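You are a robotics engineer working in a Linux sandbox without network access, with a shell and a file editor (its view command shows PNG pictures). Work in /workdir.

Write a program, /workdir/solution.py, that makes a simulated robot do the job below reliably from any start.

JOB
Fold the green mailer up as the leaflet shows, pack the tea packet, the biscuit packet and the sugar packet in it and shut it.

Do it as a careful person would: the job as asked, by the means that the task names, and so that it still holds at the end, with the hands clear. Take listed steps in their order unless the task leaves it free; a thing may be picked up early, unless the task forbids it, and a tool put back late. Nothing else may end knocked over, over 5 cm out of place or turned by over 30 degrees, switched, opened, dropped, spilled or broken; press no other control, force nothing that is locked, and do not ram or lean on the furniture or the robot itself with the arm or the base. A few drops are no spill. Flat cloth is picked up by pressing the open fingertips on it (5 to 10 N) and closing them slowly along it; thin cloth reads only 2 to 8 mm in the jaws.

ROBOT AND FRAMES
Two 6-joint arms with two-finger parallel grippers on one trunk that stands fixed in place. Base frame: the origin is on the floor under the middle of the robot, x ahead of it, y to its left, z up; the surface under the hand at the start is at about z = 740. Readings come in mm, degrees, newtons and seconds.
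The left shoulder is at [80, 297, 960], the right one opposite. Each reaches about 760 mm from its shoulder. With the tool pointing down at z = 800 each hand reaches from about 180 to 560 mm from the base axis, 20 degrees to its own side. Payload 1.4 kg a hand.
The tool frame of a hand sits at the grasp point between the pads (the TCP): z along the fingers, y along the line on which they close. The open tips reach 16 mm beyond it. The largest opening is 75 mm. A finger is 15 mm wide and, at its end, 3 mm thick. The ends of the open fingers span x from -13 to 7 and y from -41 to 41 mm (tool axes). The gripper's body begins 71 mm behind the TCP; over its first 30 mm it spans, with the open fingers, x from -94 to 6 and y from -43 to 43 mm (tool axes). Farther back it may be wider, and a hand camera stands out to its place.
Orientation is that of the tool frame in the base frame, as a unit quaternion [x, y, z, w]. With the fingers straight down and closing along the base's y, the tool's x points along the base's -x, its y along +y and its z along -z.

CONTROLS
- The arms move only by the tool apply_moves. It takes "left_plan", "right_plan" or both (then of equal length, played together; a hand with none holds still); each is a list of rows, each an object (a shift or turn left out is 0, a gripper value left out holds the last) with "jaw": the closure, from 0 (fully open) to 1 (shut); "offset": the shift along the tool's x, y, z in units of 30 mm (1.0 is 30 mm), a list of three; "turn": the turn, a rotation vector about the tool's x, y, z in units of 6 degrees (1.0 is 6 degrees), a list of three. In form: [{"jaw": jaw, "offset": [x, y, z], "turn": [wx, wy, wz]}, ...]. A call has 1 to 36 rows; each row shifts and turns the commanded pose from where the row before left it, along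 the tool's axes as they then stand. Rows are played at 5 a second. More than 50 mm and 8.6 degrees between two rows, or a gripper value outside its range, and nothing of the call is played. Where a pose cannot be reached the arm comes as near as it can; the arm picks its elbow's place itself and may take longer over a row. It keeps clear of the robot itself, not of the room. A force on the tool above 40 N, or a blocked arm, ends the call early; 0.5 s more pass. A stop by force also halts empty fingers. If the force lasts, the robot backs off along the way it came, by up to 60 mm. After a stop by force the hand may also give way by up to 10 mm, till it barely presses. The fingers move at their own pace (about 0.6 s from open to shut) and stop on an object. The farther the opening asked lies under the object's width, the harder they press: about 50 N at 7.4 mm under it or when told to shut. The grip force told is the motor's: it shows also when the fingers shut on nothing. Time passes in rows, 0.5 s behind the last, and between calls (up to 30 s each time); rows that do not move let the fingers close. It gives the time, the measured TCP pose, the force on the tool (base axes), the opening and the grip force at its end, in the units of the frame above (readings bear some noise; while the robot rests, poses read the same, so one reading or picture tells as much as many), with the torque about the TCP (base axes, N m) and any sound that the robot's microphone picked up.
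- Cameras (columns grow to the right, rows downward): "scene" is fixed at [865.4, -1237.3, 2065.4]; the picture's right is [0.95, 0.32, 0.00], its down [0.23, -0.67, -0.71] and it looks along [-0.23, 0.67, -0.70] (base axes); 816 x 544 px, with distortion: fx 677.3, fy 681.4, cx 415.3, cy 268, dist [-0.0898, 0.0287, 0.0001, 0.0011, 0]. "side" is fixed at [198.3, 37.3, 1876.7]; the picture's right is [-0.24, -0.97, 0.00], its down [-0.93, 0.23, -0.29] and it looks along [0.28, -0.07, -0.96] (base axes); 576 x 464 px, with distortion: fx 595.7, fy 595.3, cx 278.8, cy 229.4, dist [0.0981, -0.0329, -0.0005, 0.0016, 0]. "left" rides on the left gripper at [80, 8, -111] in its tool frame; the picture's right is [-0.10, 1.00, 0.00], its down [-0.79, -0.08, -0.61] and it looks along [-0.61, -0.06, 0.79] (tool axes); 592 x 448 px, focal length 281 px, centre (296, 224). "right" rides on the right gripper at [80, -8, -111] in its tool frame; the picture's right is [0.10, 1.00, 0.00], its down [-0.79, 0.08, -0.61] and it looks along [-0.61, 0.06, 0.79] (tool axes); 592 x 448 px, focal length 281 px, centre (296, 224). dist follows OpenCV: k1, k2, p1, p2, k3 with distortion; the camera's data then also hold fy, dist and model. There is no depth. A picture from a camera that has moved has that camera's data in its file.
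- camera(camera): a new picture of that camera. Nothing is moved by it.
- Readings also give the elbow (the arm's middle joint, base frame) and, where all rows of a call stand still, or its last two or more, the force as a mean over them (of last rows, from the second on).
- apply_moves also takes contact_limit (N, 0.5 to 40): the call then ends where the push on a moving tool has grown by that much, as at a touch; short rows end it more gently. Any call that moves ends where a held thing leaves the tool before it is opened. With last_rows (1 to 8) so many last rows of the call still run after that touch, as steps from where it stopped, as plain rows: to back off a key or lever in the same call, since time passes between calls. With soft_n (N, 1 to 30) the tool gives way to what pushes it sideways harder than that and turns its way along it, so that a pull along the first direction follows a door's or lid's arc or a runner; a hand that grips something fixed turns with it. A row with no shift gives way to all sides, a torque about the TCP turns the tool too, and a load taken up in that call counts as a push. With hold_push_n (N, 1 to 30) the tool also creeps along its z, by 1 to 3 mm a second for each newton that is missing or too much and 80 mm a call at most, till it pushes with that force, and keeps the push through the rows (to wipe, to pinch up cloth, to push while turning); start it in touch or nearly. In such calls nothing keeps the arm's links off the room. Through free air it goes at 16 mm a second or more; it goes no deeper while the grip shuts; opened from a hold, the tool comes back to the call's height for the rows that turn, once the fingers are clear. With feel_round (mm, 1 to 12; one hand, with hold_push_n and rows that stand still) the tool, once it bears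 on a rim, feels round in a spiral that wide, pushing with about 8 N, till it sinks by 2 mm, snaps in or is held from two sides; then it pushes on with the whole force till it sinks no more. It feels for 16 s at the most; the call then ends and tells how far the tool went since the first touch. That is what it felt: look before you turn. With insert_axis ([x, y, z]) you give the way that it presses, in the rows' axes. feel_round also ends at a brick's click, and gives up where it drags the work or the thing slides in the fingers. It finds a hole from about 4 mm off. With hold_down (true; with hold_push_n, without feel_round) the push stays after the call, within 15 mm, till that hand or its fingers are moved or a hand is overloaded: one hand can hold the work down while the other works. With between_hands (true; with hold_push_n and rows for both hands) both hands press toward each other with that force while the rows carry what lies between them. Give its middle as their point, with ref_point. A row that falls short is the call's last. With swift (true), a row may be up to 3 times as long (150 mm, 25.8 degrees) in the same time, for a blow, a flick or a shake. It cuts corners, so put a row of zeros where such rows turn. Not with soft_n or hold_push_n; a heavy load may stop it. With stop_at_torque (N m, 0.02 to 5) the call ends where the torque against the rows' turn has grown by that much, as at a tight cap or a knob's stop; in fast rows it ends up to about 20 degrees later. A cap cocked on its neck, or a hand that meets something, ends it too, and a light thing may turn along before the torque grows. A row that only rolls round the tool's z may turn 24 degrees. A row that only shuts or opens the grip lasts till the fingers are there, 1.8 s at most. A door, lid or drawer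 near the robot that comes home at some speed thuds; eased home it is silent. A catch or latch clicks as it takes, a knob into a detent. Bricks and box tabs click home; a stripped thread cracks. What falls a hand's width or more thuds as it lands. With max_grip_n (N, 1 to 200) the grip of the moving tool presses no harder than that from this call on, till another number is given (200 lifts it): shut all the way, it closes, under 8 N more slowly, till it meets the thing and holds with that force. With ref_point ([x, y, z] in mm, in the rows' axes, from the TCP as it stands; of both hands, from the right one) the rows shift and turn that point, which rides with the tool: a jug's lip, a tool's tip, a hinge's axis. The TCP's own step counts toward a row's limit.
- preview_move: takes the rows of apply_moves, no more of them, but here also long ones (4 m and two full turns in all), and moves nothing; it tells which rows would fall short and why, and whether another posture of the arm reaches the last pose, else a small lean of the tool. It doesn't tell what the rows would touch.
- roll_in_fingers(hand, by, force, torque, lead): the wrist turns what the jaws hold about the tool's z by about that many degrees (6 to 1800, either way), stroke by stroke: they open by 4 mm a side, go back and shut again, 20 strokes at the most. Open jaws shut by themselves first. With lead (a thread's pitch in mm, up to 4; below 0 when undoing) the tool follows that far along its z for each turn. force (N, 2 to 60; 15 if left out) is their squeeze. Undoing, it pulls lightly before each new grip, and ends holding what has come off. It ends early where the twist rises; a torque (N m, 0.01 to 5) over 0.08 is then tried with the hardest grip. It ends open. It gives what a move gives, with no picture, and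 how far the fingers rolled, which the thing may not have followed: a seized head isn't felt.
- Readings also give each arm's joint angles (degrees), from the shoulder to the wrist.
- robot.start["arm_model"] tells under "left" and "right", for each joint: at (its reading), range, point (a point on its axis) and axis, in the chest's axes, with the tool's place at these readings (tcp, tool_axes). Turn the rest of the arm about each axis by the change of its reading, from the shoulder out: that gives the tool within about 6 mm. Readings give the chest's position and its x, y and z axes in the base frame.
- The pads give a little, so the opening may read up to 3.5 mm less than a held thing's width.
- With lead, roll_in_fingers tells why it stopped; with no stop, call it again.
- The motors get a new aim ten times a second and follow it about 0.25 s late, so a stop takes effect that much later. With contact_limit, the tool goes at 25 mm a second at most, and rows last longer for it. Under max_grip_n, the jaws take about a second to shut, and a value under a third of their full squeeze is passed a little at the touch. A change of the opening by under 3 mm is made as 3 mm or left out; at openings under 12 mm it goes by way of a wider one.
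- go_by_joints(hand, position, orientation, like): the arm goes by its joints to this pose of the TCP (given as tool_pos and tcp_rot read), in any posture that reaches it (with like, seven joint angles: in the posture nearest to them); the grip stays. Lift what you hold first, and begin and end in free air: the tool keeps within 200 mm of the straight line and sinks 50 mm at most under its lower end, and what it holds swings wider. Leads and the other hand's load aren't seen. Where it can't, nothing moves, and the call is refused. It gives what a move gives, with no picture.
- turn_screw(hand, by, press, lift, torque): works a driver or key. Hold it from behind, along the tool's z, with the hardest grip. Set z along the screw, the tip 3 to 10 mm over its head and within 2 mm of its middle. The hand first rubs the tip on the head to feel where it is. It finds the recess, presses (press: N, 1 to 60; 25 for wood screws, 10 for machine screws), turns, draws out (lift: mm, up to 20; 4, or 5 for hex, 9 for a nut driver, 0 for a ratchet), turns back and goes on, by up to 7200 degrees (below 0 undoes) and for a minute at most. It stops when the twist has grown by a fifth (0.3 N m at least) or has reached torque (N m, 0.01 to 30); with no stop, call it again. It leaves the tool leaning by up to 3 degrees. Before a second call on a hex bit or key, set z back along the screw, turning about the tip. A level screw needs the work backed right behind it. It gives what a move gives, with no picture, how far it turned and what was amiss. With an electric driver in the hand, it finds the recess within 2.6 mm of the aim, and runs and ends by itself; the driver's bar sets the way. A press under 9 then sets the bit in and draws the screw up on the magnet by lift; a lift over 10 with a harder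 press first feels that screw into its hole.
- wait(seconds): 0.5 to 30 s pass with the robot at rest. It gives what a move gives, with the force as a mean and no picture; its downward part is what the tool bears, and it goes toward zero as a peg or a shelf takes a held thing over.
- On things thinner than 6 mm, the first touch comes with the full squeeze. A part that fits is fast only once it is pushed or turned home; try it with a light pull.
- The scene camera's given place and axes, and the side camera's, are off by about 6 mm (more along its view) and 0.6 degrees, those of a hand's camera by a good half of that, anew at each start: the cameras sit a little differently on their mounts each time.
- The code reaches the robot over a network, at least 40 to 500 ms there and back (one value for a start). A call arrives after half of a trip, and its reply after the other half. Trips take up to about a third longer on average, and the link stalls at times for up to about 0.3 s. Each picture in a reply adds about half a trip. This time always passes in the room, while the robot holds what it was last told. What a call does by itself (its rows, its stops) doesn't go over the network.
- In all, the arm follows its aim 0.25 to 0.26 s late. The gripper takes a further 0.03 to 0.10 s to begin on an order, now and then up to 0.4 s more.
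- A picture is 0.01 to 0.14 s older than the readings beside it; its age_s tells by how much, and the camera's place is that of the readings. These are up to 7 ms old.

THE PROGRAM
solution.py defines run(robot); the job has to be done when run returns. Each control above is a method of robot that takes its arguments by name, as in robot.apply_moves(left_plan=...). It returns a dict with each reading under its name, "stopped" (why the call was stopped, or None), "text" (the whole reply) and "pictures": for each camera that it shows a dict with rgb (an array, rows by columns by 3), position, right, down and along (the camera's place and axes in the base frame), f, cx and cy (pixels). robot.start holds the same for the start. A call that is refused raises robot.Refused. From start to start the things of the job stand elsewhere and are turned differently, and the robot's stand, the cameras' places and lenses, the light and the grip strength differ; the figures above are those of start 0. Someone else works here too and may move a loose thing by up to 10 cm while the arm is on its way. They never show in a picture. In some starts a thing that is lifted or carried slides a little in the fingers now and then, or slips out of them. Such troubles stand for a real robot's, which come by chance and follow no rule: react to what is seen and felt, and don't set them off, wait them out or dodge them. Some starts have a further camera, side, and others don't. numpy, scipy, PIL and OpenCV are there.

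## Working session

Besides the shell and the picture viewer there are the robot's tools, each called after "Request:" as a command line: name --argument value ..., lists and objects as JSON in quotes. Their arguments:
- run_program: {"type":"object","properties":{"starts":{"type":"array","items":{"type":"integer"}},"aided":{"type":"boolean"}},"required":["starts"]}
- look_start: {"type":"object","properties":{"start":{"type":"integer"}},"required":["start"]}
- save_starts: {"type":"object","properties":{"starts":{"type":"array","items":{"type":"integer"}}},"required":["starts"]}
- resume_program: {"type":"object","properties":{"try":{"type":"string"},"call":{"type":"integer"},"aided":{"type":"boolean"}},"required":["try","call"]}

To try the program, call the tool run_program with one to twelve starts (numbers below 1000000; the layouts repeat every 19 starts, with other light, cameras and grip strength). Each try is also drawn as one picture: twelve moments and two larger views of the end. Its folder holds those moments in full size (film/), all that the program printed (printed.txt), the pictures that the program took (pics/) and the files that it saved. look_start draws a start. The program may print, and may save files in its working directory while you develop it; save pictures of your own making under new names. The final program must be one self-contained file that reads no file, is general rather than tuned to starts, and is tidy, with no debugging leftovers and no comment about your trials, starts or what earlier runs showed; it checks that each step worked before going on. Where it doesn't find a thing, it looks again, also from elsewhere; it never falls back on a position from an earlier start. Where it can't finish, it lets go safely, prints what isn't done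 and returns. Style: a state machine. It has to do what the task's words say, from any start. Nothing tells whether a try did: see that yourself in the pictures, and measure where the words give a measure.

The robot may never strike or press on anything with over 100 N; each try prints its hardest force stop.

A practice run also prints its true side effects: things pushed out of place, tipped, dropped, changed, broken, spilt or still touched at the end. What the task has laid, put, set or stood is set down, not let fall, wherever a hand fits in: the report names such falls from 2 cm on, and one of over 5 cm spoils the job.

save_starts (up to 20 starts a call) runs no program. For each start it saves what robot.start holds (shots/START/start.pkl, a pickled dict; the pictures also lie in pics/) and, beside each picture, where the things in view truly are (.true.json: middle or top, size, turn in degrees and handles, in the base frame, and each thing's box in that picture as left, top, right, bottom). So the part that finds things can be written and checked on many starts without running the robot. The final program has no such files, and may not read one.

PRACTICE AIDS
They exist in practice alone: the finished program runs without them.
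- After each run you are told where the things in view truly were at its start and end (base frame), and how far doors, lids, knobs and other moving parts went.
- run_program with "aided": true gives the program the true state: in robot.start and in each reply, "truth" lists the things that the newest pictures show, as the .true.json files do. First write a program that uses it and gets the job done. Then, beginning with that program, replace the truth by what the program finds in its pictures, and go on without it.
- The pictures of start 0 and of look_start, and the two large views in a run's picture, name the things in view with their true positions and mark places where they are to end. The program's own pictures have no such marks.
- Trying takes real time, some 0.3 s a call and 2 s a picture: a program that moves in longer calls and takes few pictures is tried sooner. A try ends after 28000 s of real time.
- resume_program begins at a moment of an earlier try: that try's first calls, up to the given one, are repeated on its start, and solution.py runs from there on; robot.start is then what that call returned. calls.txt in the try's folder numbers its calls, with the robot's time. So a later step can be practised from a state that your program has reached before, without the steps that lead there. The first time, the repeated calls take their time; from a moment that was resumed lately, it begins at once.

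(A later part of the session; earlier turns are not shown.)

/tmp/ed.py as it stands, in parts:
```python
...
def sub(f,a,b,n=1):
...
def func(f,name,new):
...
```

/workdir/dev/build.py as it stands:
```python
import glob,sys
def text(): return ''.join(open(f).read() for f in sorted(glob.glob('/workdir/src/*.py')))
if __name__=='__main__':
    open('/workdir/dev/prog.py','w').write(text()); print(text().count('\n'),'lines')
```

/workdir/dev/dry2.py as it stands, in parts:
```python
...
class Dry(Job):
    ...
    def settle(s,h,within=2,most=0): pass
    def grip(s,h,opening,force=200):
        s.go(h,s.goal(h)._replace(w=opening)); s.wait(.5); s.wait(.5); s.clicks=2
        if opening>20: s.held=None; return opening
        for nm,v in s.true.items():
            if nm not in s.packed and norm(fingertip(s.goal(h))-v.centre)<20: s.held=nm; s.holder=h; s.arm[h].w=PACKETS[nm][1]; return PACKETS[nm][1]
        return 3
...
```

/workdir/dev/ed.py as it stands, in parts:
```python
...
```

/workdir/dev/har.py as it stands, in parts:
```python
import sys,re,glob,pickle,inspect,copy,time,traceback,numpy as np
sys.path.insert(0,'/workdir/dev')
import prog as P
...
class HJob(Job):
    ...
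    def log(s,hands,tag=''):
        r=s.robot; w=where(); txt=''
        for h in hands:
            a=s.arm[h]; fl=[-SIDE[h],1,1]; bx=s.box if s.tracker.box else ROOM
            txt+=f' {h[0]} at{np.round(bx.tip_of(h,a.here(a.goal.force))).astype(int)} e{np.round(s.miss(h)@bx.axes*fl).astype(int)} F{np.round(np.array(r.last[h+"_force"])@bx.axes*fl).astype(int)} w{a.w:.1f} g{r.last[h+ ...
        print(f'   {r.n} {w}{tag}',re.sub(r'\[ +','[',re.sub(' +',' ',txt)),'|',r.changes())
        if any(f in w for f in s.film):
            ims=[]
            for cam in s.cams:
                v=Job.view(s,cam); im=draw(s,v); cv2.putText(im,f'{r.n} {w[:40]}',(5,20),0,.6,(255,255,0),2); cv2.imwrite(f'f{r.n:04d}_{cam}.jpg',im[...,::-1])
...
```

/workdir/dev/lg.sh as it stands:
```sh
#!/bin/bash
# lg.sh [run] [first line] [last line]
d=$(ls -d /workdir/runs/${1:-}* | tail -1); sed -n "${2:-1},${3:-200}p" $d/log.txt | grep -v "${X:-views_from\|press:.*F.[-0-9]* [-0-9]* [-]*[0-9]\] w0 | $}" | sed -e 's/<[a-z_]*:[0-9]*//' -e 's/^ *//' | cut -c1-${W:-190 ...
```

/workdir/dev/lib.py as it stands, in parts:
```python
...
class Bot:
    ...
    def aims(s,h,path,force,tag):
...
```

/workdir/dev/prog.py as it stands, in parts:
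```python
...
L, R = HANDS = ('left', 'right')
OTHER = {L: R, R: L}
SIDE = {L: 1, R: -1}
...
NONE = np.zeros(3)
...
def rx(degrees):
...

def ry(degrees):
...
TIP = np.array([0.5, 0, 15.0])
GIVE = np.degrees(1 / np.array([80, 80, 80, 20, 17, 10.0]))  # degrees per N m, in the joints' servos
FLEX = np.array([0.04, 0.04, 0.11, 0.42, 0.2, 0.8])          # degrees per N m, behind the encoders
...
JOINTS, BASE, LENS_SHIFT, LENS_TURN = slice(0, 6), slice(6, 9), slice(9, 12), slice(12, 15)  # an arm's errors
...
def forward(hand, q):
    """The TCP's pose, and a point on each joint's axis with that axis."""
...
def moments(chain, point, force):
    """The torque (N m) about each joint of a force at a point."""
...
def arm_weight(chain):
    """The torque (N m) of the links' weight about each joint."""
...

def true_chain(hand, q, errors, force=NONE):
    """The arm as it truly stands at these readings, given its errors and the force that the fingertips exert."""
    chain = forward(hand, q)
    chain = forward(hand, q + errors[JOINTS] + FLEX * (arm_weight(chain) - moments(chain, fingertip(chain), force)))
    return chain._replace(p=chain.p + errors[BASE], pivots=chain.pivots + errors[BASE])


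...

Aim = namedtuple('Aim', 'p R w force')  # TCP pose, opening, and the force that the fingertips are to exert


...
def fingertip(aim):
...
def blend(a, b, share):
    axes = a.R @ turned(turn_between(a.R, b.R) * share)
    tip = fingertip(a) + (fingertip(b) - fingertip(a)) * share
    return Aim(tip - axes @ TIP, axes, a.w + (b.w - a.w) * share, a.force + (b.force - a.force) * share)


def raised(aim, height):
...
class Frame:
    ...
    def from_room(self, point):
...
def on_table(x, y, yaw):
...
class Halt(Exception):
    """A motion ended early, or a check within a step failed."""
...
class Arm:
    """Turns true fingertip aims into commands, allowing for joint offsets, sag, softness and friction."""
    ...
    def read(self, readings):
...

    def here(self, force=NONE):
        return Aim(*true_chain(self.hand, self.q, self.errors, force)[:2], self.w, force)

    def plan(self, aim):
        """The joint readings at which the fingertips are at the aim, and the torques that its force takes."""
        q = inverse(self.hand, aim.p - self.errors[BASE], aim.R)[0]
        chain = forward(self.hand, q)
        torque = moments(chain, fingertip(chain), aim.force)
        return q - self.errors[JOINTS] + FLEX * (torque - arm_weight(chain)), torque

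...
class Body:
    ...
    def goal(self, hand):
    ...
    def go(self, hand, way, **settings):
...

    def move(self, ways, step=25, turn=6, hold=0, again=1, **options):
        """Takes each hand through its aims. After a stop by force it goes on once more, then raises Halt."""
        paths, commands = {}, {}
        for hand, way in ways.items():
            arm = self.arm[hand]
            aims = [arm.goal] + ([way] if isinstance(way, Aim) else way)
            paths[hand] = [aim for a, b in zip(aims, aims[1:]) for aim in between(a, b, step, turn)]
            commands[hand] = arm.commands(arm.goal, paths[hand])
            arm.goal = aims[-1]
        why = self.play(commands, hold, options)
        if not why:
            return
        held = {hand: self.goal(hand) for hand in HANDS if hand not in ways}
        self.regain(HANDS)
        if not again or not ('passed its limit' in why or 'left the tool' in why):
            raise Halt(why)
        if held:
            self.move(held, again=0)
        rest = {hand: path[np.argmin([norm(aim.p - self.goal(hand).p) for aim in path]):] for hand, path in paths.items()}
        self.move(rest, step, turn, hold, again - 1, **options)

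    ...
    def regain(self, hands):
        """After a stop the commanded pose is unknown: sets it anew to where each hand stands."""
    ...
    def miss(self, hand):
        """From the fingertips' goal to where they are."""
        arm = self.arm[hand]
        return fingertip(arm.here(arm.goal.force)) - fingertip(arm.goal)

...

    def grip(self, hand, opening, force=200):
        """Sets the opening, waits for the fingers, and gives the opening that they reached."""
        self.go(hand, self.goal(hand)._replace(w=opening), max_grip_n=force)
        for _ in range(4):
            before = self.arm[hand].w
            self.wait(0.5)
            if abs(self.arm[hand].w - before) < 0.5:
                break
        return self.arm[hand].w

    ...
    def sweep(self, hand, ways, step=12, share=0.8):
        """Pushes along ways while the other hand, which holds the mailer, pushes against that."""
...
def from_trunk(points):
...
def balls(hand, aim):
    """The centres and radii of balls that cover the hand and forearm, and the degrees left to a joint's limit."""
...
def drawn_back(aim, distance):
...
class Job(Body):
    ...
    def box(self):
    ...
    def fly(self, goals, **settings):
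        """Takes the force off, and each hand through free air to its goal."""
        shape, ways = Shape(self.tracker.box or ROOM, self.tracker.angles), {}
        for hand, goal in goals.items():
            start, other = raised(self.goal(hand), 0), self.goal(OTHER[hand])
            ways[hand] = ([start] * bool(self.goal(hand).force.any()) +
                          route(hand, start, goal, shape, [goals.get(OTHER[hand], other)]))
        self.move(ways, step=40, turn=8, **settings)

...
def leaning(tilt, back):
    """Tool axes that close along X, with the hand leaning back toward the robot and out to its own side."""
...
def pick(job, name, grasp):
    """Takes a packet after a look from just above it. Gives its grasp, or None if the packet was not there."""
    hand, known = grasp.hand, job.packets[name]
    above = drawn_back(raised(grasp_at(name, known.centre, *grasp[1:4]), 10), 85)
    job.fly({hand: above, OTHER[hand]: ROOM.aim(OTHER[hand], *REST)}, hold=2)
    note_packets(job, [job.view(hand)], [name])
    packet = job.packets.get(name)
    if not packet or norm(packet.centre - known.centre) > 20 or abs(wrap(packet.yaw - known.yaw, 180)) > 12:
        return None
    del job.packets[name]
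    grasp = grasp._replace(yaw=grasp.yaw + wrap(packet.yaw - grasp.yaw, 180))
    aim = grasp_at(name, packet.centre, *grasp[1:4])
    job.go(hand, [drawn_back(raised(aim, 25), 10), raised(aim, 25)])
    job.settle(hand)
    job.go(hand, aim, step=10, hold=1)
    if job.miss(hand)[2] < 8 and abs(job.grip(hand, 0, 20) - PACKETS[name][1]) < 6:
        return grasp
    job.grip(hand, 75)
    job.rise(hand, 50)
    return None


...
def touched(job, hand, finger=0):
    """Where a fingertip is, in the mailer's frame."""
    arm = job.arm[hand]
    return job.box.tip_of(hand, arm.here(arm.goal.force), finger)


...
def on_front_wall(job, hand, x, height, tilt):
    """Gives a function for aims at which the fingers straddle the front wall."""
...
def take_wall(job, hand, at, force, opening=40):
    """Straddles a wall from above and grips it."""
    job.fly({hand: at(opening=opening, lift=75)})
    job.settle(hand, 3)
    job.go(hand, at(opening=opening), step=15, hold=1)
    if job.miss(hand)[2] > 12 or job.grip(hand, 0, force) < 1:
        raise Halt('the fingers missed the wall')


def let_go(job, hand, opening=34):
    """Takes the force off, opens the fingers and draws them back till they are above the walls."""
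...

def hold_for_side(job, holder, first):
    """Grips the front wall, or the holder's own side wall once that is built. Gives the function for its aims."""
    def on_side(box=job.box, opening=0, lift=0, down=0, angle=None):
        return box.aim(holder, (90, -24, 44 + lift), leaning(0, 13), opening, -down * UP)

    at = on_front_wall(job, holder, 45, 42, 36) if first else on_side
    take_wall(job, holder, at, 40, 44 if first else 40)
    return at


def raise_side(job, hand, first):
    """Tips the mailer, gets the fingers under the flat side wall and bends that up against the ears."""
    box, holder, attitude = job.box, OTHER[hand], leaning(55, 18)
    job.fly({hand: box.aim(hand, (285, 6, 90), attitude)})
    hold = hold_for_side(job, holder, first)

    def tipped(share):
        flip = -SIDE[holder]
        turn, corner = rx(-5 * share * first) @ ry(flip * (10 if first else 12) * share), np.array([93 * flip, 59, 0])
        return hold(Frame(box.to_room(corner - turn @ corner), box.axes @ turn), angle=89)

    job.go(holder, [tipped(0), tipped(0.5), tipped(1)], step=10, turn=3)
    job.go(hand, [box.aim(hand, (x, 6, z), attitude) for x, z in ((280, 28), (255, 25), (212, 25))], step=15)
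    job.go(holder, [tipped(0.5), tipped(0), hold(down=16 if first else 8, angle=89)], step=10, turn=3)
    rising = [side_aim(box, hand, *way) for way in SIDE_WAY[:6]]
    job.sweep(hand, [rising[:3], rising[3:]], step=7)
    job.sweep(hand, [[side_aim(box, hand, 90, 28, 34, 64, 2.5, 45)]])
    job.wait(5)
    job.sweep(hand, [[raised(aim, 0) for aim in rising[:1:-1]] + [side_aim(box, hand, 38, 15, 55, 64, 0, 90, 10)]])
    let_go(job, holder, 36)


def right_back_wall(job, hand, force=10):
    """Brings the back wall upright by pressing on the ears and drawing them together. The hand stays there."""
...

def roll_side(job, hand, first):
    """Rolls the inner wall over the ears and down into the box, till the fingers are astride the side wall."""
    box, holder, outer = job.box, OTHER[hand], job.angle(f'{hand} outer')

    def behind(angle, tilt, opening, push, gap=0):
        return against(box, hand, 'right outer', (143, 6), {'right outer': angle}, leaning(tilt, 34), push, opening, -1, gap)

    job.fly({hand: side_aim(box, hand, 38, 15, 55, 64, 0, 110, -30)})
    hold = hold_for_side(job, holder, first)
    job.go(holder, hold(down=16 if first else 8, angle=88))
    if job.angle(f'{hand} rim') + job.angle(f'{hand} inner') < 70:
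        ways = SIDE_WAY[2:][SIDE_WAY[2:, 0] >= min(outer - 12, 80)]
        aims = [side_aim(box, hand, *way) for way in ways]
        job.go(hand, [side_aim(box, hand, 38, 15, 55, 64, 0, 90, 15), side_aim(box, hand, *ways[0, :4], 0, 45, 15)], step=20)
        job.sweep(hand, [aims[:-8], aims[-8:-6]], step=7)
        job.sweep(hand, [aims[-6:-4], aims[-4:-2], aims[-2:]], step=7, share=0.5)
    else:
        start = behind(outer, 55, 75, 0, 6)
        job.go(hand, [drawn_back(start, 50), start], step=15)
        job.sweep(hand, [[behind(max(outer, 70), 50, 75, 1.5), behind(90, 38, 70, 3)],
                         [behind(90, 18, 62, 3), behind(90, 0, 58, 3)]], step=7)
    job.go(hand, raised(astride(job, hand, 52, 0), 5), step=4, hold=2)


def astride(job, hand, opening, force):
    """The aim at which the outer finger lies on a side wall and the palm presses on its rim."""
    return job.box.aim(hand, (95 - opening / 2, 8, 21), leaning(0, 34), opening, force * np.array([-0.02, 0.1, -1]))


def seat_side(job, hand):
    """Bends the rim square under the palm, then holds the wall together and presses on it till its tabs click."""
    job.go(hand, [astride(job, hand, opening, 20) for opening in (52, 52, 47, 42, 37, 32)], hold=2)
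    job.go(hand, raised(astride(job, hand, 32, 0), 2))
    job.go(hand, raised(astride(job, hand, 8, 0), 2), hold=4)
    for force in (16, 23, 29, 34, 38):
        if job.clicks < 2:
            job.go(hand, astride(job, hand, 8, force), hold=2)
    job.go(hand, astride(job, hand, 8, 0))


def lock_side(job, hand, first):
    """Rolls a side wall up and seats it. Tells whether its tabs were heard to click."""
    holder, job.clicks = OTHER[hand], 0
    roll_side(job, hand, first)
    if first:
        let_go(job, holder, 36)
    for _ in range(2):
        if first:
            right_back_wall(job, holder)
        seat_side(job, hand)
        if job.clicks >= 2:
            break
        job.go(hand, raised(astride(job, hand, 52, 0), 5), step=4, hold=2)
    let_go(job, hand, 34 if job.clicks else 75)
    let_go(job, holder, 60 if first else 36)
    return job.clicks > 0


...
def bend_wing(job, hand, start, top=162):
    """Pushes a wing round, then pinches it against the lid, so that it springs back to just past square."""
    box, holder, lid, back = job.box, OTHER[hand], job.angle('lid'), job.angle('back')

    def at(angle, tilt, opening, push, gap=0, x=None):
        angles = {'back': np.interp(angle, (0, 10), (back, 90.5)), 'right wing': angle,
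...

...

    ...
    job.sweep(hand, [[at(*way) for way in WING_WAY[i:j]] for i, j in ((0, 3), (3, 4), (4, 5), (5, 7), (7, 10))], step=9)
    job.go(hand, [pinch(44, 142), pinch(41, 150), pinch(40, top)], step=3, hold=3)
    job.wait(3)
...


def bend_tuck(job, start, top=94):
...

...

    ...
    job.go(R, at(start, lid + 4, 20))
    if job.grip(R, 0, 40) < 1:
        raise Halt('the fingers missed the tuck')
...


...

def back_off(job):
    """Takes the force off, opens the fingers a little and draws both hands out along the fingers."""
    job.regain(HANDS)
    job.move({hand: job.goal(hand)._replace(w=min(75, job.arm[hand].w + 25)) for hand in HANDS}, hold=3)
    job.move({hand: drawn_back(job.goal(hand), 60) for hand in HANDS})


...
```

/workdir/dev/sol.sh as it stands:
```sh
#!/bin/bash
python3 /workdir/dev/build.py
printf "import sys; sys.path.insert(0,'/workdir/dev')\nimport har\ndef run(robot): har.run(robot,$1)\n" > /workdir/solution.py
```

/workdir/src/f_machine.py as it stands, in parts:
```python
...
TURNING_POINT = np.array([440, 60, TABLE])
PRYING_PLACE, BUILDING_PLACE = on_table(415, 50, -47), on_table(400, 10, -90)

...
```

```bash
cd /workdir; cat > /tmp/e1.py <<'E'
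import sys,re; sys.path.insert(0,'/workdir/dev')
from ed import *
sub(A,'''def true_chain(hand, q, errors, force=NONE):
    """The arm as it truly stands at these readings, given its errors and the force that the fingertips exert."""
    chain = forward(hand, q)
    chain = forward(hand, q + errors[JOINTS] + FLEX * (arm_weight(chain) - moments(chain, fingertip(chain), force)))
''','''def true_chain(hand, q, errors, force=NONE, contact=TIP):
    """The arm as it truly stands at these readings, given its errors and the force that the hand exerts."""
    chain = forward(hand, q)
    load = arm_weight(chain) - moments(chain, chain.p + chain.R @ contact, force)
    chain = forward(hand, q + errors[JOINTS] + FLEX * load)
''')
sub(A,'''Aim = namedtuple('Aim', 'p R w force')  # TCP pose, opening, and the force that the fingertips are to exert
''','''# TCP pose, opening, the force that the hand is to exert, and the point in the tool frame at which that acts.
Aim = namedtuple('Aim', 'p R w force contact', defaults=[TIP])
''')
sub(A,'''    return Aim(tip - axes @ TIP, axes, a.w + (b.w - a.w) * share, a.force + (b.force - a.force) * share)
''','''    return Aim(tip - axes @ TIP, axes, *(x + (y - x) * share for x, y in zip(a[2:], b[2:])))
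''')
sub(C,'''    def here(self, force=NONE):
        return Aim(*true_chain(self.hand, self.q, self.errors, force)[:2], self.w, force)
''','''    def here(self, force=NONE, contact=TIP):
        return Aim(*true_chain(self.hand, self.q, self.errors, force, contact)[:2], self.w, force, contact)
''')
sub(C,'torque = moments(chain, fingertip(chain), aim.force)','torque = moments(chain, chain.p + chain.R @ aim.contact, aim.force)')
sub(C,'fingertip(arm.here(arm.goal.force))','fingertip(arm.here(*arm.goal[3:]))')
sub(E,'arm.here(arm.goal.force), finger)','arm.here(*arm.goal[3:]), finger)')
func(E,'astride','''def astride(job, hand, opening, force):
    """The aim at which the outer finger lies on a side wall and the palm presses on its rim."""
    x = min(95 - opening / 2, 90.5)
    aim = job.box.aim(hand, (x, 8, 21), leaning(0, 34), opening, force * np.array([-0.06, 0, -1]))
    return aim._replace(contact=np.array([6, SIDE[hand] * (88 - x), -57]))
''')
func(E,'seat_side','''def seat_side(job, hand):
    """Bends the rim square under the palm, then holds the wall together and presses on it till its tabs click."""
    job.go(hand, [astride(job, hand, opening, 18) for opening in (52, 52, 47, 42, 37, 32)], hold=2)
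    job.go(hand, raised(astride(job, hand, 32, 0), 2))
    for squeeze, force in ((7, 24), (12, 30), (18, 35)):
        job.go(hand, raised(astride(job, hand, 15, 0), 2), hold=1)
        job.grip(hand, 0, squeeze)
        job.go(hand, astride(job, hand, 0, force), hold=2)
        job.grip(hand, 14)
        if job.clicks >= 2:
            break
''')
sub(E,'''        start = behind(outer, 55, 75, 0, 6)
        job.go(hand, [drawn_back(start, 50), start], step=15)
        job.sweep(hand, [[behind(max(outer, 70), 50, 75, 1.5), behind(90, 38, 70, 3)],
''','''        start = behind(min(outer, 48), 55, 75, 0, 6)
        job.go(hand, [drawn_back(start, 50), start], step=15)
        job.sweep(hand, [[behind(70, 50, 75, 1.5), behind(90, 38, 70, 3)],
''')
sub(E,'''    job.go(hand, raised(astride(job, hand, 52, 0), 5), step=4, hold=2)


def astride''','''    job.go(hand, raised(astride(job, hand, 52, 0), 5), step=4, hold=2)
    if job.miss(hand)[2] > 20:
        raise Halt('the fingers did not get astride the side wall')


def astride''')
func(E,'lock_side','''def lock_side(job, hand, first):
    """Rolls a side wall up and seats it. Tells whether its tabs were heard to click."""
    holder, job.clicks = OTHER[hand], 0
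    roll_side(job, hand, first)
    if first:
        let_go(job, holder, 36)
        right_back_wall(job, holder)
    seat_side(job, hand)
    let_go(job, hand, 34 if job.clicks else 75)
    let_go(job, holder, 60 if first else 36)
    return job.clicks > 0
''')
func(F,'back_off','''def back_off(job):
    """Takes the force off, opens fingers that are not shut on nothing, and draws both hands out along the fingers."""
    job.regain(HANDS)
    job.move({hand: job.goal(hand)._replace(w=75 * (job.arm[hand].w > 1)) for hand in HANDS}, hold=3, max_grip_n=200)
    job.move({hand: drawn_back(job.goal(hand), 70) for hand in HANDS})
''')
E
python3 /tmp/e1.py; sed -i 's/a.here(a.goal.force)/a.here(*a.goal[3:])/' dev/har.py; grep -n "click" dev/dry2.py; python3 - <<'E'
import sys; sys.path.insert(0,'/workdir/dev')
import build; open('/workdir/dev/prog.py','w').write(build.text())
from prog import *
import types
for hand in HANDS:
    job=types.SimpleNamespace(box=on_table(400,10,-90))
    a=astride(job,hand,52,18); print(hand, job.box.from_room(a.p+a.R@a.contact).round(1))
    for bx in (385,400,420):
        job.box=on_table(bx,10,-90)
        arm=Arm.__new__(Arm); arm.hand=hand; arm.errors=np.zeros(15); arm.lead=np.zeros(6)
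        for a in (astride(job,hand,0,35), astride(job,hand,0,35)._replace(contact=TIP)):
            q,t=arm.plan(a); c=forward(hand,q+GIVE*t); cm=Aim(c.p,c.R,0,NONE); ce,ra,m=balls(hand,cm)
            print(hand,bx,(GIVE*t).round(1),'cmd tip',job.box.from_room(fingertip(cm)).round(),'trunk',(from_trunk(ce)-ra).min().round(1),'margin',round(m,1))
E
```

```text
102:        s.go(h,s.goal(h)._replace(w=opening)); s.wait(.5); s.wait(.5); s.clicks=2
left [-88.  -36.8  77.6]
left 385 [ 0.4  8.2  5.   4.6 -1.7  0.3] cmd tip [-143.  -76.  -47.] trunk 0.0 margin 42.2
left 385 [ 0.5  9.   5.8  7.9 -5.1  0.5] cmd tip [-150. -105.  -54.] trunk -17.7 margin 41.3
left 400 [ 0.5  8.5  5.1  4.7 -1.6  0.3] cmd tip [-142.  -80.  -52.] trunk 12.3 margin 45.1
left 400 [ 0.5  9.3  6.   8.  -4.9  0.5] cmd tip [-150. -110.  -59.] trunk -5.7 margin 44.2
left 420 [ 0.5  8.9  5.3  4.8 -1.6  0.3] cmd tip [-142.  -85.  -58.] trunk 28.7 margin 49.2
left 420 [ 0.6  9.8  6.2  8.3 -4.8  0.5] cmd tip [-149. -116.  -65.] trunk 10.3 margin 48.2
right [ 88.  -36.8  77.6]
right 385 [ 0.4  8.5  5.1  4.4 -1.7  0.3] cmd tip [147. -74. -51.] trunk 1.1 margin 45.7
right 385 [ 0.5  9.3  5.9  7.5 -5.3  0.5] cmd tip [ 155. -103.  -57.] trunk -15.8 margin 44.8
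right 400 [ 0.5  8.8  5.2  4.5 -1.7  0.3] cmd tip [146. -78. -55.] trunk 13.3 margin 48.5
right 400 [ 0.5  9.6  6.   7.7 -5.2  0.5] cmd tip [ 154. -107.  -62.] trunk -3.9 margin 47.6
right 420 [ 0.5  9.2  5.4  4.7 -1.7  0.3] cmd tip [146. -83. -61.] trunk 29.7 margin 52.6
right 420 [ 0.6 10.   6.2  8.  -5.   0.5] cmd tip [ 154. -114.  -68.] trunk 12.0 margin 51.6
```

```bash
cd /workdir; sed -i 's/aim = job.box.aim(hand, (x, 8, 21), leaning(0, 34)/aim = job.box.aim(hand, (x, 11, 21), leaning(0, 34)/' src/e_folding.py; sed -i 's/on_table(400, 10, -90)/on_table(410, 10, -90)/' src/f_machine.py; cat /tmp/d1.py | head -20; python3 /tmp/d1.py 2>&1 | sed -n '/^square_up/,$p' | cut -c1-200 | grep -v "hands=[23]" | head -60; dev/sol.sh "cheat=True, resume=('083_start8',296), stop='fill_box', prep=har.old"
```

```text
import sys; sys.path.insert(0,'/workdir/dev')
import dry2
from dry2 import *
j=dry2.run(12,'calibrate',sys.argv[1] if len(sys.argv)>1 else None,box=P.PRYING_PLACE)
square_up [415.  50.] -47
square_up [410.  10.] -90
ears [410.  10.] -90
   fly:1000 < views_from:1011 |  | l:floor=0,f-0,3/21
ears [410.  10.] -90
   fly:1000 < views_from:1011 |  | r:floor=0,f+0,3/21
ears [410.  10.] -90
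side_walls [410.  10.] -90
side_walls [410.  10.] -90
side_walls [410.  10.] -90
side_walls [410.  10.] -90
   seat_side:1570 < lock_side:1583 < side_walls:1838 | CMDhands=40(0/5 j5 j5) hands=40(0/5 j5 j5) 
side_walls [410.  10.] -90
fill_box [410.  10.] -90
   pack:1192 < fill_box:1856 |  | l:tuck=6,f+2,18/19
   pack:1198 < fill_box:1856 |  | l:lid=7,f+2,1/6
fill_box [410.  10.] -90
   pack:1192 < fill_box:1856 |  | l:tuck=6,f+2,19/20
fill_box [410.  10.] -90
   pack:1192 < fill_box:1856 |  | r:tuck=6,f+2,18/19
fill_box [410.  10.] -90
wings [410.  10.] -90
wings [410.  10.] -90
wings [410.  10.] -90
tuck [410.  10.] -90
   bend_tuck:1639 < tuck:1882 | ik right=4(24/25 [ 25.  29. 149. -84.  55. -87.]) 
tuck [410.  10.] -90
lid [410.  10.] -90
lid [410.  10.] -90
layout 12 rows 2473 calls 368 pics 59 wait 165.0 tries {'measure the arms against the blank': 1, 'lift a corner of the blank': 1, 'break the front crease': 1, 'break the back crease': 1, 'stand the ba
1922 lines
```

Request:
resume_program --try "083_start8" --call 296 --aided true

```text
start 8: the program ran to its end; ended at 852 s after 141 calls; force stops 2, the hardest at 40 N; side effects: none; picture: runs/090_start8/film.png
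truly, at the start (base frame, mm): green mailer middle [398.0, 77.0, 741.0], turned -67.0 degrees; tea packet middle [440.0, 499.0, 748.0], turned -164.0 degrees; green mailer inside top [402.0, 78.0, 743.0], turned -67.0 degrees; biscuit packet middle [335.0, 408.0, 748.0], turned 163.0 degrees; sugar packet middle [503.0, -230.0, 748.0], turned -144.0 degrees; green mailer front wall middle [311.0, 39.0, 741.0], turned to -0.0 degrees (shut 90.0, open 0.0); green mailer right front ear middle [358.0, -67.0, 741.0], turned to -0.0 degrees (shut 90.0, open 0.0); green mailer left inner wall middle [315.0, 269.0, 741.0], turned to 0.0 degrees (shut 90.0, open 0.0); green mailer left front ear middle [266.0, 146.0, 741.0], turned to -0.0 degrees (shut 90.0, open 0.0); green mailer left wall top middle [331.0, 233.0, 741.0], turned to 0.0 degrees (shut 90.0, open 0.0); green mailer right outer wall middle [450.0, -43.0, 741.0], turned to -0.0 degrees (shut 90.0, open 0.0); green mailer left outer wall middle [347.0, 196.0, 741.0], turned to -0.0 degrees (shut 90.0, open 0.0); green mailer right wall top middle [465.0, -79.0, 741.0], turned to 0.0 degrees (shut 90.0, open 0.0); green mailer left back ear middle [438.0, 221.0, 741.0], turned to 0.0 degrees (shut 90.0, open 0.0); green mailer right inner wall middle [481.0, -115.0, 741.0], turned to 0.0 degrees (shut 90.0, open 0.0); green mailer back wall middle [486.0, 115.0, 741.0], turned to -0.0 degrees (shut 90.0, open 0.0)
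truly, at the end (base frame, mm): green mailer middle [436.0, 20.0, 741.0], turned -95.0 degrees; tea packet middle [523.0, 452.0, 748.0], turned -179.0 degrees; green mailer inside top [440.0, 20.0, 743.0], turned -95.0 degrees; biscuit packet middle [368.0, 454.0, 748.0], turned -180.0 degrees; sugar packet middle [519.0, -409.0, 748.0], turned 179.0 degrees; green mailer left wall top middle [445.0, 110.0, 815.0], turned to 84.7 degrees (shut 90.0, open 0.0); green mailer right wall top middle [428.0, -69.0, 815.0], turned to 89.7 degrees (shut 90.0, open 0.0); green mailer left front ear middle [412.0, 113.0, 777.0], turned to 89.5 degrees (shut 90.0, open 0.0); green mailer left lid wing middle [510.0, 123.0, 872.0], turned to -1.2 degrees (shut 90.0, open 0.0); green mailer right lid wing middle [500.0, -93.0, 871.0], turned to -22.3 degrees (shut 90.0, open 0.0); green mailer right front ear middle [395.0, -66.0, 777.0], turned to 89.5 degrees (shut 90.0, open 0.0); green mailer left outer wall middle [445.0, 114.0, 778.0], turned to 89.6 degrees (shut 90.0, open 0.0); green mailer left inner wall middle [444.0, 106.0, 779.0], turned to 94.7 degrees (shut 90.0, open 0.0); green mailer right outer wall middle [427.0, -73.0, 778.0], turned to 89.6 degrees (shut 90.0, open 0.0); green mailer right inner wall middle [428.0, -66.0, 779.0], turned to 89.8 degrees (shut 90.0, open 0.0); green mailer front wall middle [377.0, 26.0, 778.0], turned to 89.1 degrees (shut 90.0, open 0.0)
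truly, parts that move: green mailer front wall turns from 90 (shut) to 0 (open) degrees: -0 at the start, -0 to 90.6 on the way, 89.1 at the end; green mailer right front ear turns from 90 (shut) to 0 (open) degrees: -0 at the start, -0 to 90 on the way, 89.5 at the end; green mailer left inner wall turns from 90 (shut) to 0 (open) degrees: 0 at the start, 0 to 110.8 on the way, 94.7 at the end; green mailer left front ear turns from 90 (shut) to 0 (open) degrees: -0 at the start, -0 to 90 on the way, 89.5 at the end; green mailer left wall top turns from 90 (shut) to 0 (open) degrees: 0 at the start, 0 to 88 on the way, 84.7 at the end; green mailer right outer wall turns from 90 (shut) to 0 (open) degrees: -0 at the start, -0 to 90.3 on the way, 89.6 at the end; green mailer left outer wall turns from 90 (shut) to 0 (open) degrees: -0 at the start, -0 to 90.3 on the way, 89.6 at the end; green mailer right wall top turns from 90 (shut) to 0 (open) degrees: 0 at the start, 0 to 98.6 on the way, 89.7 at the end
```

```bash
cd /workdir; X='views_from\|take_wall\|grip:.*| $\|let_go.*| $' W=200 dev/lg.sh 090 16 190
```

```text
313 roll_side:1551  l at[68 5 25] e[-1 -6 -1] F[2 -3 1] w50.6 g0 | Linne=82 Lrim=62
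318 right_back_wall:1522  r at[72 5 99] e[0 3 -1] F[2 -2 0] w59.6 g0 | 
319 right_back_wall:1523  r at[71 7 84] e[-1 -1 -2] F[-1 -3 1] w59.6 g0 | 
321 right_back_wall:1525  r at[69 12 76] e[-3 4 6] F[1 -4 14] w59.2 g0 | RBear=78
322 right_back_wall:1526  r at[67 -4 73] e[-5 1 5] F[1 1 9] w59.4 g0 | Loute=88 back=91
323 right_back_wall:1527  r at[69 -6 69] e[-3 -1 1] F[0 2 7] w47.5 g0 | RBear=75
324 seat_side:1565  l at[75 11 18] e[-4 0 -3] F[1 4 8] w31.3 g0 | Linne=74 Lrim=88
325 seat_side:1566  l at[80 11 22] e[1 0 -1] F[-1 0 -2] w33.2 g0 | Lrim=85
! 326 stopped in row 4 (left hand): the held thing left the tool; the commanded pose is now the measured one
329 seat_side:1568  r at[73 -8 65] e[1 -3 -3] F[0 -1 12] w47.2 g0 | fron=90 Linne=105 Lrim=70 Loute=90 box(414,11,742,-90,0)
330 seat_side:1568  l at[86 6 21] e[-2 -5 -2] F[0 -3 1] w14.3 g3 | 
330 seat_side:1568  l at[86 6 21] e[-2 -5 -2] F[0 -3 1] w14.3 g3 | 
331 grip:861  l at[88 8 23] e[0 -3 0] F[-2 -1 1] w8.6 g29 | Linne=110
333 seat_side:1570  l at[81 12 19] e[-10 1 -2] F[0 -5 22] w8.6 g29 | RFear=83 Linne=108
! 334 stopped in row 1 (left hand): the force on the tool passed its limit at 40 N (the readings are from after the stop); the commanded pose is now the measured one
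337 grip:861  r at[71 -10 65] e[-1 -5 -3] F[0 -1 10] w47.5 g0 | Lrim=69
340 seat_side:1568  l at[87 8 22] e[-1 -3 -1] F[1 0 -3] w13.7 g0 | 
341 grip:861  l at[88 10 23] e[0 -1 0] F[0 -1 1] w8.8 g24 | Linne=110
343 seat_side:1570  l at[81 10 16] e[-9 -1 -5] F[-1 -4 26] w8.8 g24 | Linne=108 Lrim=72
! 344 stopped in row 1 (left hand): the force on the tool passed its limit at 40 N (the readings are from after the stop); the commanded pose is now the measured one
347 grip:861  r at[70 -10 65] e[-2 -5 -3] F[-1 2 9] w47.5 g0 | Linne=109 Lrim=69
348 grip:861  l at[81 9 15] e[-9 -2 -6] F[-2 -1 26] w13.7 g0 | RFear=82
350 seat_side:1568  l at[83 13 25] e[-4 2 2] F[1 0 -2] w13.9 g0 | 
351 grip:861  l at[87 14 24] e[-1 3 1] F[-3 3 0] w8.8 g17 | Linne=111
! 353 heard: click, click
353 seat_side:1570  l at[80 14 13] e[-11 3 -8] F[-1 -2 25] w9.0 g19 | Linne=100 Lrim=80
354 grip:861  l at[77 14 13] e[-13 3 -8] F[-4 1 24] w13.7 g0 | Linne=95 Lrim=85
355 wait 0.5 w13.7,47.5 | Linne=92 Lrim=87
359 let_go:1415  l at[94 -42 93] e[4 -3 -2] F[-2 3 0] w34.0 g0 | RBear=74 box(412,12,742,-90,1)
360 let_go:1412  r at[69 -6 70] e[-3 -1 2] F[0 0 -2] w47.5 g0 | RFear=79 Lwing=-1
361 grip:861  r at[71 -5 70] e[-1 0 2] F[-1 3 -1] w59.4 g0 | RBear=73 box(414,12,741,-89,0)
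STATE side_walls call 363 t 723 clock 19:28:42
LOOK 0.2s 366 conf 0.90 box (414.0, 12.0, 741.0, -89.0, 0) err [-5.  -5.7] 0.4 | fron?=90 back?=91 Loute=90 Lrim=87(-6) Linne=92(+7) LFear=90 LBear=90 RFear=79 RBear?=72 Rwing=-22
367 raise_side:1496  r at[286 4 87] e[1 -2 -3] F[-2 -1 1] w0.0 g43 | 
! 370 the left forearm leant on something, up to 8 N
side_walls: the fingers missed the wall
! 371 the left forearm leant on something, up to 8 N
373 back_off:1899  l at[74 7 71] e[0 1 0] F[0 0 0] w74.8 g0 r at[285 5 88] e[-1 0 0] F[-1 -1 1] w0.0 g43 | lid=-1 box(429,16,741,-95,0)
374 back_off:1900  l at[80 -19 138] e[2 -2 1] F[0 1 -1] w74.8 g0 r at[344 -9 127] e[1 -2 0] F[-3 -2 1] w0.0 g43 | 
STATE side_walls call 374 t 739 clock 19:29:07
LOOK 0.9s 377 conf 0.89 box (429.0, 16.0, 741.0, -95.0, 0) err [-5.7 -4.6] -0.2 | fron?=90 back?=91 Loute=90 Lrim=87 Linne=92 LFear=90 LBear?=90 RFear=79 RBear=72 Rwing=-22
378 raise_side:1496  r at[288 4 86] e[3 -2 -4] F[-2 -2 0] w0.0 g44 | 
! 381 the left forearm leant on something, up to 6 N
384 raise_side:1504  l at[100 -25 41] e[1 -1 -3] F[-2 2 0] w8.8 g39 | box(434,22,762,-96,11)
385 raise_side:1505  r at[211 6 24] e[-1 0 -1] F[1 4 -2] w0.0 g43 | 
386 raise_side:1506  l at[90 -28 40] e[0 -4 -4] F[0 -1 7] w8.8 g39 | Route=10 Rrim=8 Rinne=8 back=90 box(430,20,746,-95,4)
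387 raise_side:1508  r at[208 17 56] e[3 0 -5] F[2 2 -4] w63.8 g0 l at[92 -29 39] e[2 -5 -5] F[2 0 6] w8.8 g40 | fron=89 Route=20 Rrim=22 Rinne=14 back=87
388 raise_side:1508  r at[120 11 103] e[-1 -6 -5] F[2 -1 -3] w63.8 g0 l at[91 -29 38] e[1 -5 -6] F[3 -2 5] w8.8 g39 | RFear=88 Route=79 Rrim=20 Rinne=5 RBear=88 box(430,21,744,-95,2)
389 raise_side:1509  r at[99 8 102] e[-2 -8 -6] F[4 -3 2] w63.8 g0 l at[91 -29 38] e[1 -5 -6] F[2 -1 5] w8.8 g39 | RFear=90 Route=90 Rrim=21 RBear=90
390 wait 5 w8.8,63.8 | 
391 raise_side:1511  r at[240 17 88] e[0 -1 -2] F[-1 0 -1] w64.0 g0 l at[91 -28 37] e[1 -4 -7] F[1 -1 6] w8.8 g39 | Route=48 Rrim=12 Rinne=1
392 let_go:1412  l at[92 -27 43] e[2 -3 -1] F[1 0 -2] w8.8 g39 | box(433,20,745,-96,2)
393 grip:861  l at[91 -26 41] e[1 -2 -3] F[-2 3 -1] w35.7 g0 | box(433,20,741,-96,0)
STATE side_walls call 395 t 784 clock 19:30:42
LOOK 1.0s 398 conf 0.87 box (433.0, 20.0, 741.0, -96.0, 0) err [-5.2 -4. ] 0.5 | fron?=88 back?=87 Loute=90 Lrim=86 Linne=94 LFear=90 LBear=90 Route=46 Rrim=12(-5) Rinne=1(+5) RFear=85 RBear?=90(-6) R
399 roll_side:1537  r at[221 17 126] e[1 0 -4] F[-1 -3 1] w64.3 g0 | RBear=83
405 roll_side:1539  l at[88 -23 42] e[-2 1 -2] F[0 1 10] w8.8 g36 | 
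406 roll_side:1543  r at[217 17 49] e[0 0 -2] F[1 -1 2] w64.3 g0 | 
407 roll_side:1544  r at[120 12 103] e[-2 -6 -5] F[1 0 -2] w64.3 g0 l at[86 -24 42] e[-4 0 -2] F[1 0 12] w8.8 g36 | RFear=89 Route=85 Rrim=13 RBear=89
408 roll_side:1544  r at[91 5 91] e[4 -9 -11] F[4 -4 2] w64.3 g0 l at[86 -24 42] e[-4 0 -2] F[1 0 12] w8.8 g36 | Route=90 Rrim=47 Rinne=12
409 roll_side:1545  r at[86 3 75] e[-2 -8 -6] F[3 -3 2] w64.3 g0 l at[86 -25 42] e[-4 -1 -2] F[0 -1 10] w8.8 g36 | Rrim=82
410 roll_side:1545  r at[67 3 56] e[-15 -6 -2] F[2 -2 2] w64.5 g1 l at[86 -24 42] e[-4 0 -2] F[1 -1 11] w8.8 g36 | Rrim=99 Rinne=15
411 roll_side:1545  r at[66 1 31] e[-20 -5 -2] F[2 -2 3] w55.6 g0 l at[86 -24 42] e[-4 0 -2] F[1 0 11] w8.8 g36 | Rinne=38
412 roll_side:1551  r at[68 6 23] e[-1 -5 -3] F[2 -4 1] w51.9 g1 | Route=89 Rinne=45 box(434,20,741,-96,0)
413 seat_side:1565  r at[76 10 19] e[-3 -1 -2] F[-3 0 16] w32.1 g0 | Rrim=96 Rinne=64
414 seat_side:1566  r at[79 10 20] e[0 -1 -3] F[1 -2 0] w32.3 g2 | 
415 seat_side:1568  r at[88 11 21] e[0 0 -2] F[-5 4 -3] w15.3 g4 | Rrim=72 Rinne=103
418 seat_side:1570  r at[85 12 21] e[-6 1 0] F[-3 0 24] w14.7 g4 | 
! 421 heard: click, click
421 seat_side:1568  r at[88 8 21] e[0 -3 -2] F[1 1 -2] w14.7 g0 | Rrim=81 Rinne=98
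424 seat_side:1570  r at[89 10 16] e[-2 -1 -5] F[0 -3 28] w9.0 g20 | Rrim=82
425 grip:861  r at[87 10 15] e[-3 -1 -6] F[-2 -2 30] w13.9 g0 | Rrim=90 Rinne=90
431 let_go:1412  l at[88 -23 45] e[-2 1 1] F[0 -1 -2] w8.8 g36 | box(436,21,742,-95,0)
432 grip:861  l at[91 -26 41] e[1 -2 -3] F[0 0 2] w35.9 g0 | Lrim=85
STATE side_walls call 434 t 849 clock 19:32:57
LOOK 0.2s 437 conf 0.86 box (436.0, 20.0, 741.0, -95.0, 0) err [-5.1 -4.5] -0.3 | fron=89 back?=87 Loute=90 Lrim=85 Linne=95 LFear=90 LBear?=90 Route=90 Rrim=90(-9) Rinne=90(+9) RFear=90 RBear?=90 Rwi
STATE fill_box call 437 t 851 clock 19:33:01
END 437 t 851 19:33:01 {'find the flat mailer': 1, 'put the tea packet aside': 1, 'put the biscuit packet aside': 1, 'put the sugar packet aside': 1, 'move the blank into place': 2, 'measure the arms 
```

```bash
cd /workdir; cat > /tmp/e1.py <<'E'
import sys,re; sys.path.insert(0,'/workdir/dev')
from ed import *
sub(C,'''    def grip(self, hand, opening, force=200):
        """Sets the opening, waits for the fingers, and gives the opening that they reached."""
        self.go(hand, self.goal(hand)._replace(w=opening), max_grip_n=force)
''','''    def grip(self, hand, opening, **limit):
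        """Sets the opening, waits for the fingers, and gives the opening that they reached."""
        self.go(hand, self.goal(hand)._replace(w=opening), **limit)
''')
sub(C,'self.move(ways, step=40, turn=8, **settings)','self.move(ways, step=40, turn=8, max_grip_n=200, **settings)')
sub(C,'"""Takes the force off, and each hand through free air to its goal."""','"""Takes the force off, and each empty hand through free air to its goal."""')
sub(C,'hold=0, again=1, **options):','hold=0, again=2, **options):')
sub(C,'After a stop by force it goes on once more, then raises Halt.','After a stop by force it tries to go on; else it raises Halt.')
sub(D,'job.grip(hand, 0, 20)','job.grip(hand, 0, max_grip_n=20)')
sub(E,'job.grip(hand, 0, force)','job.grip(hand, 0, max_grip_n=force)')
sub(E,'job.grip(R, 0, 40)','job.grip(R, 0, max_grip_n=40)')
sub(F,', hold=3, max_grip_n=200)',', hold=3)')
src=open(E).read()
a=src.index('def hold_for_side'); b=src.index('def raise_side')
open(E,'w').write(src[:a]+'''def hold_for_side(job, holder):
    """Grips the front wall. Gives the function for the holder's aims."""
    at = on_front_wall(job, holder, 43, 42, 36)
    take_wall(job, holder, at, 40, 44)
    return at


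'''+src[b:])
sub(E,'def raise_side(job, hand, first):','def raise_side(job, hand):')
sub(E,'''    hold = hold_for_side(job, holder, first)

    def tipped''','''    hold = hold_for_side(job, holder)

    def tipped''')
sub(E,'rx(-5 * share * first) @ ry(flip * (10 if first else 12) * share)','rx(-5 * share) @ ry(10 * flip * share)')
sub(E,'hold(down=16 if first else 8, angle=89)','hold(down=16, angle=89)')
sub(E,'def roll_side(job, hand, first):','def roll_side(job, hand):')
sub(E,'''    hold = hold_for_side(job, holder, first)
    job.go(holder, hold(down=16 if first else 8, angle=88))
''','''    job.go(holder, hold_for_side(job, holder)(down=16, angle=89))
''')
sub(E,'    roll_side(job, hand, first)\n','    roll_side(job, hand)\n')
sub(F,'raise_side(job, hand, first)','raise_side(job, hand)')
func(E,'seat_side','''def seat_side(job, hand):
    """Bends the rim square under the palm, then holds the wall together and presses on it till its tabs click."""
    job.go(hand, [astride(job, hand, opening, 21) for opening in (52, 52, 47, 42, 37, 32, 30)], hold=2)
    job.go(hand, raised(astride(job, hand, 30, 0), 2))
    for opening, force in ((10.5, 24), (10, 30), (8, 30), (8, 35)):
        job.go(hand, raised(astride(job, hand, opening, 0), 2), hold=4)
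        job.go(hand, astride(job, hand, opening, force), hold=2)
        job.go(hand, astride(job, hand, 14, force), hold=2)
        if job.clicks >= 2:
            break
''')
E
python3 /tmp/e1.py; grep -n "def grip" -A6 dev/dry2.py; sed -i 's/def grip(s,h,opening,force=200)/def grip(s,h,opening,**k)/' dev/dry2.py;  python3 /tmp/d1.py fill_box 2>&1 | sed -n '/^square_up/,$p' | cut -c1-200 | grep -v "hands=[3]" | head -60; dev/sol.sh "cheat=True, resume=('083_start8',296), stop='fill_box', prep=har.old"
```

```text
101:    def grip(s,h,opening,force=200):
102-        s.go(h,s.goal(h)._replace(w=opening)); s.wait(.5); s.wait(.5); s.clicks=2
103-        if opening>20: s.held=None; return opening
104-        for nm,v in s.true.items():
105-            if nm not in s.packed and norm(fingertip(s.goal(h))-v.centre)<20: s.held=nm; s.holder=h; s.arm[h].w=PACKETS[nm][1]; return PACKETS[nm][1]
106-        return 3
107-    def view(s,c): s.pics+=1; return None
square_up [415.  50.] -47
square_up [410.  10.] -90
ears [410.  10.] -90
   fly:1000 < views_from:1011 |  | l:floor=0,f-0,3/21
ears [410.  10.] -90
   fly:1000 < views_from:1011 |  | r:floor=0,f+0,3/21
ears [410.  10.] -90
side_walls [410.  10.] -90
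side_walls [410.  10.] -90
   roll_side:1547 < lock_side:1574 < side_walls:1833 | hands=23(4/5 j5 j5) 
   let_go:1412 < lock_side:1576 < side_walls:1833 | CMDhands=27(1/3 j5 j5) hands=23(0/3 j5 j5) 
   let_go:1413 < lock_side:1576 | hands=23(0/1 j5 j5) 
   let_go:1415 < lock_side:1579 < side_walls:1833 |  | l:left front ear=7,f+0,1/3
side_walls [410.  10.] -90
side_walls [410.  10.] -90
side_walls [410.  10.] -90
layout 12 rows 1776 calls 245 pics 40 wait 93.0 tries {'measure the arms against the blank': 1, 'lift a corner of the blank': 1, 'break the front crease': 1, 'break the back crease': 1, 'stand the bac
1917 lines
```

```bash
cd /workdir; cat solution.py; ls runs | tail -8; wc -l src/*.py; cat dev/sol.sh
```

```text
import sys; sys.path.insert(0,'/workdir/dev')
import har
def run(robot): har.run(robot,cheat=True, resume=('083_start8',296), stop='fill_box', prep=har.old)
083_start8
084_start8
085_start8
086_start8
087_start8
088_start8
089_start8
090_start8
  257 src/a_base.py
  423 src/b_vision.py
  350 src/c_motion.py
  170 src/d_packets.py
  477 src/e_folding.py
  240 src/f_machine.py
 1917 total
#!/bin/bash
python3 /workdir/dev/build.py
printf "import sys; sys.path.insert(0,'/workdir/dev')\nimport har\ndef run(robot): har.run(robot,$1)\n" > /workdir/solution.py
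```

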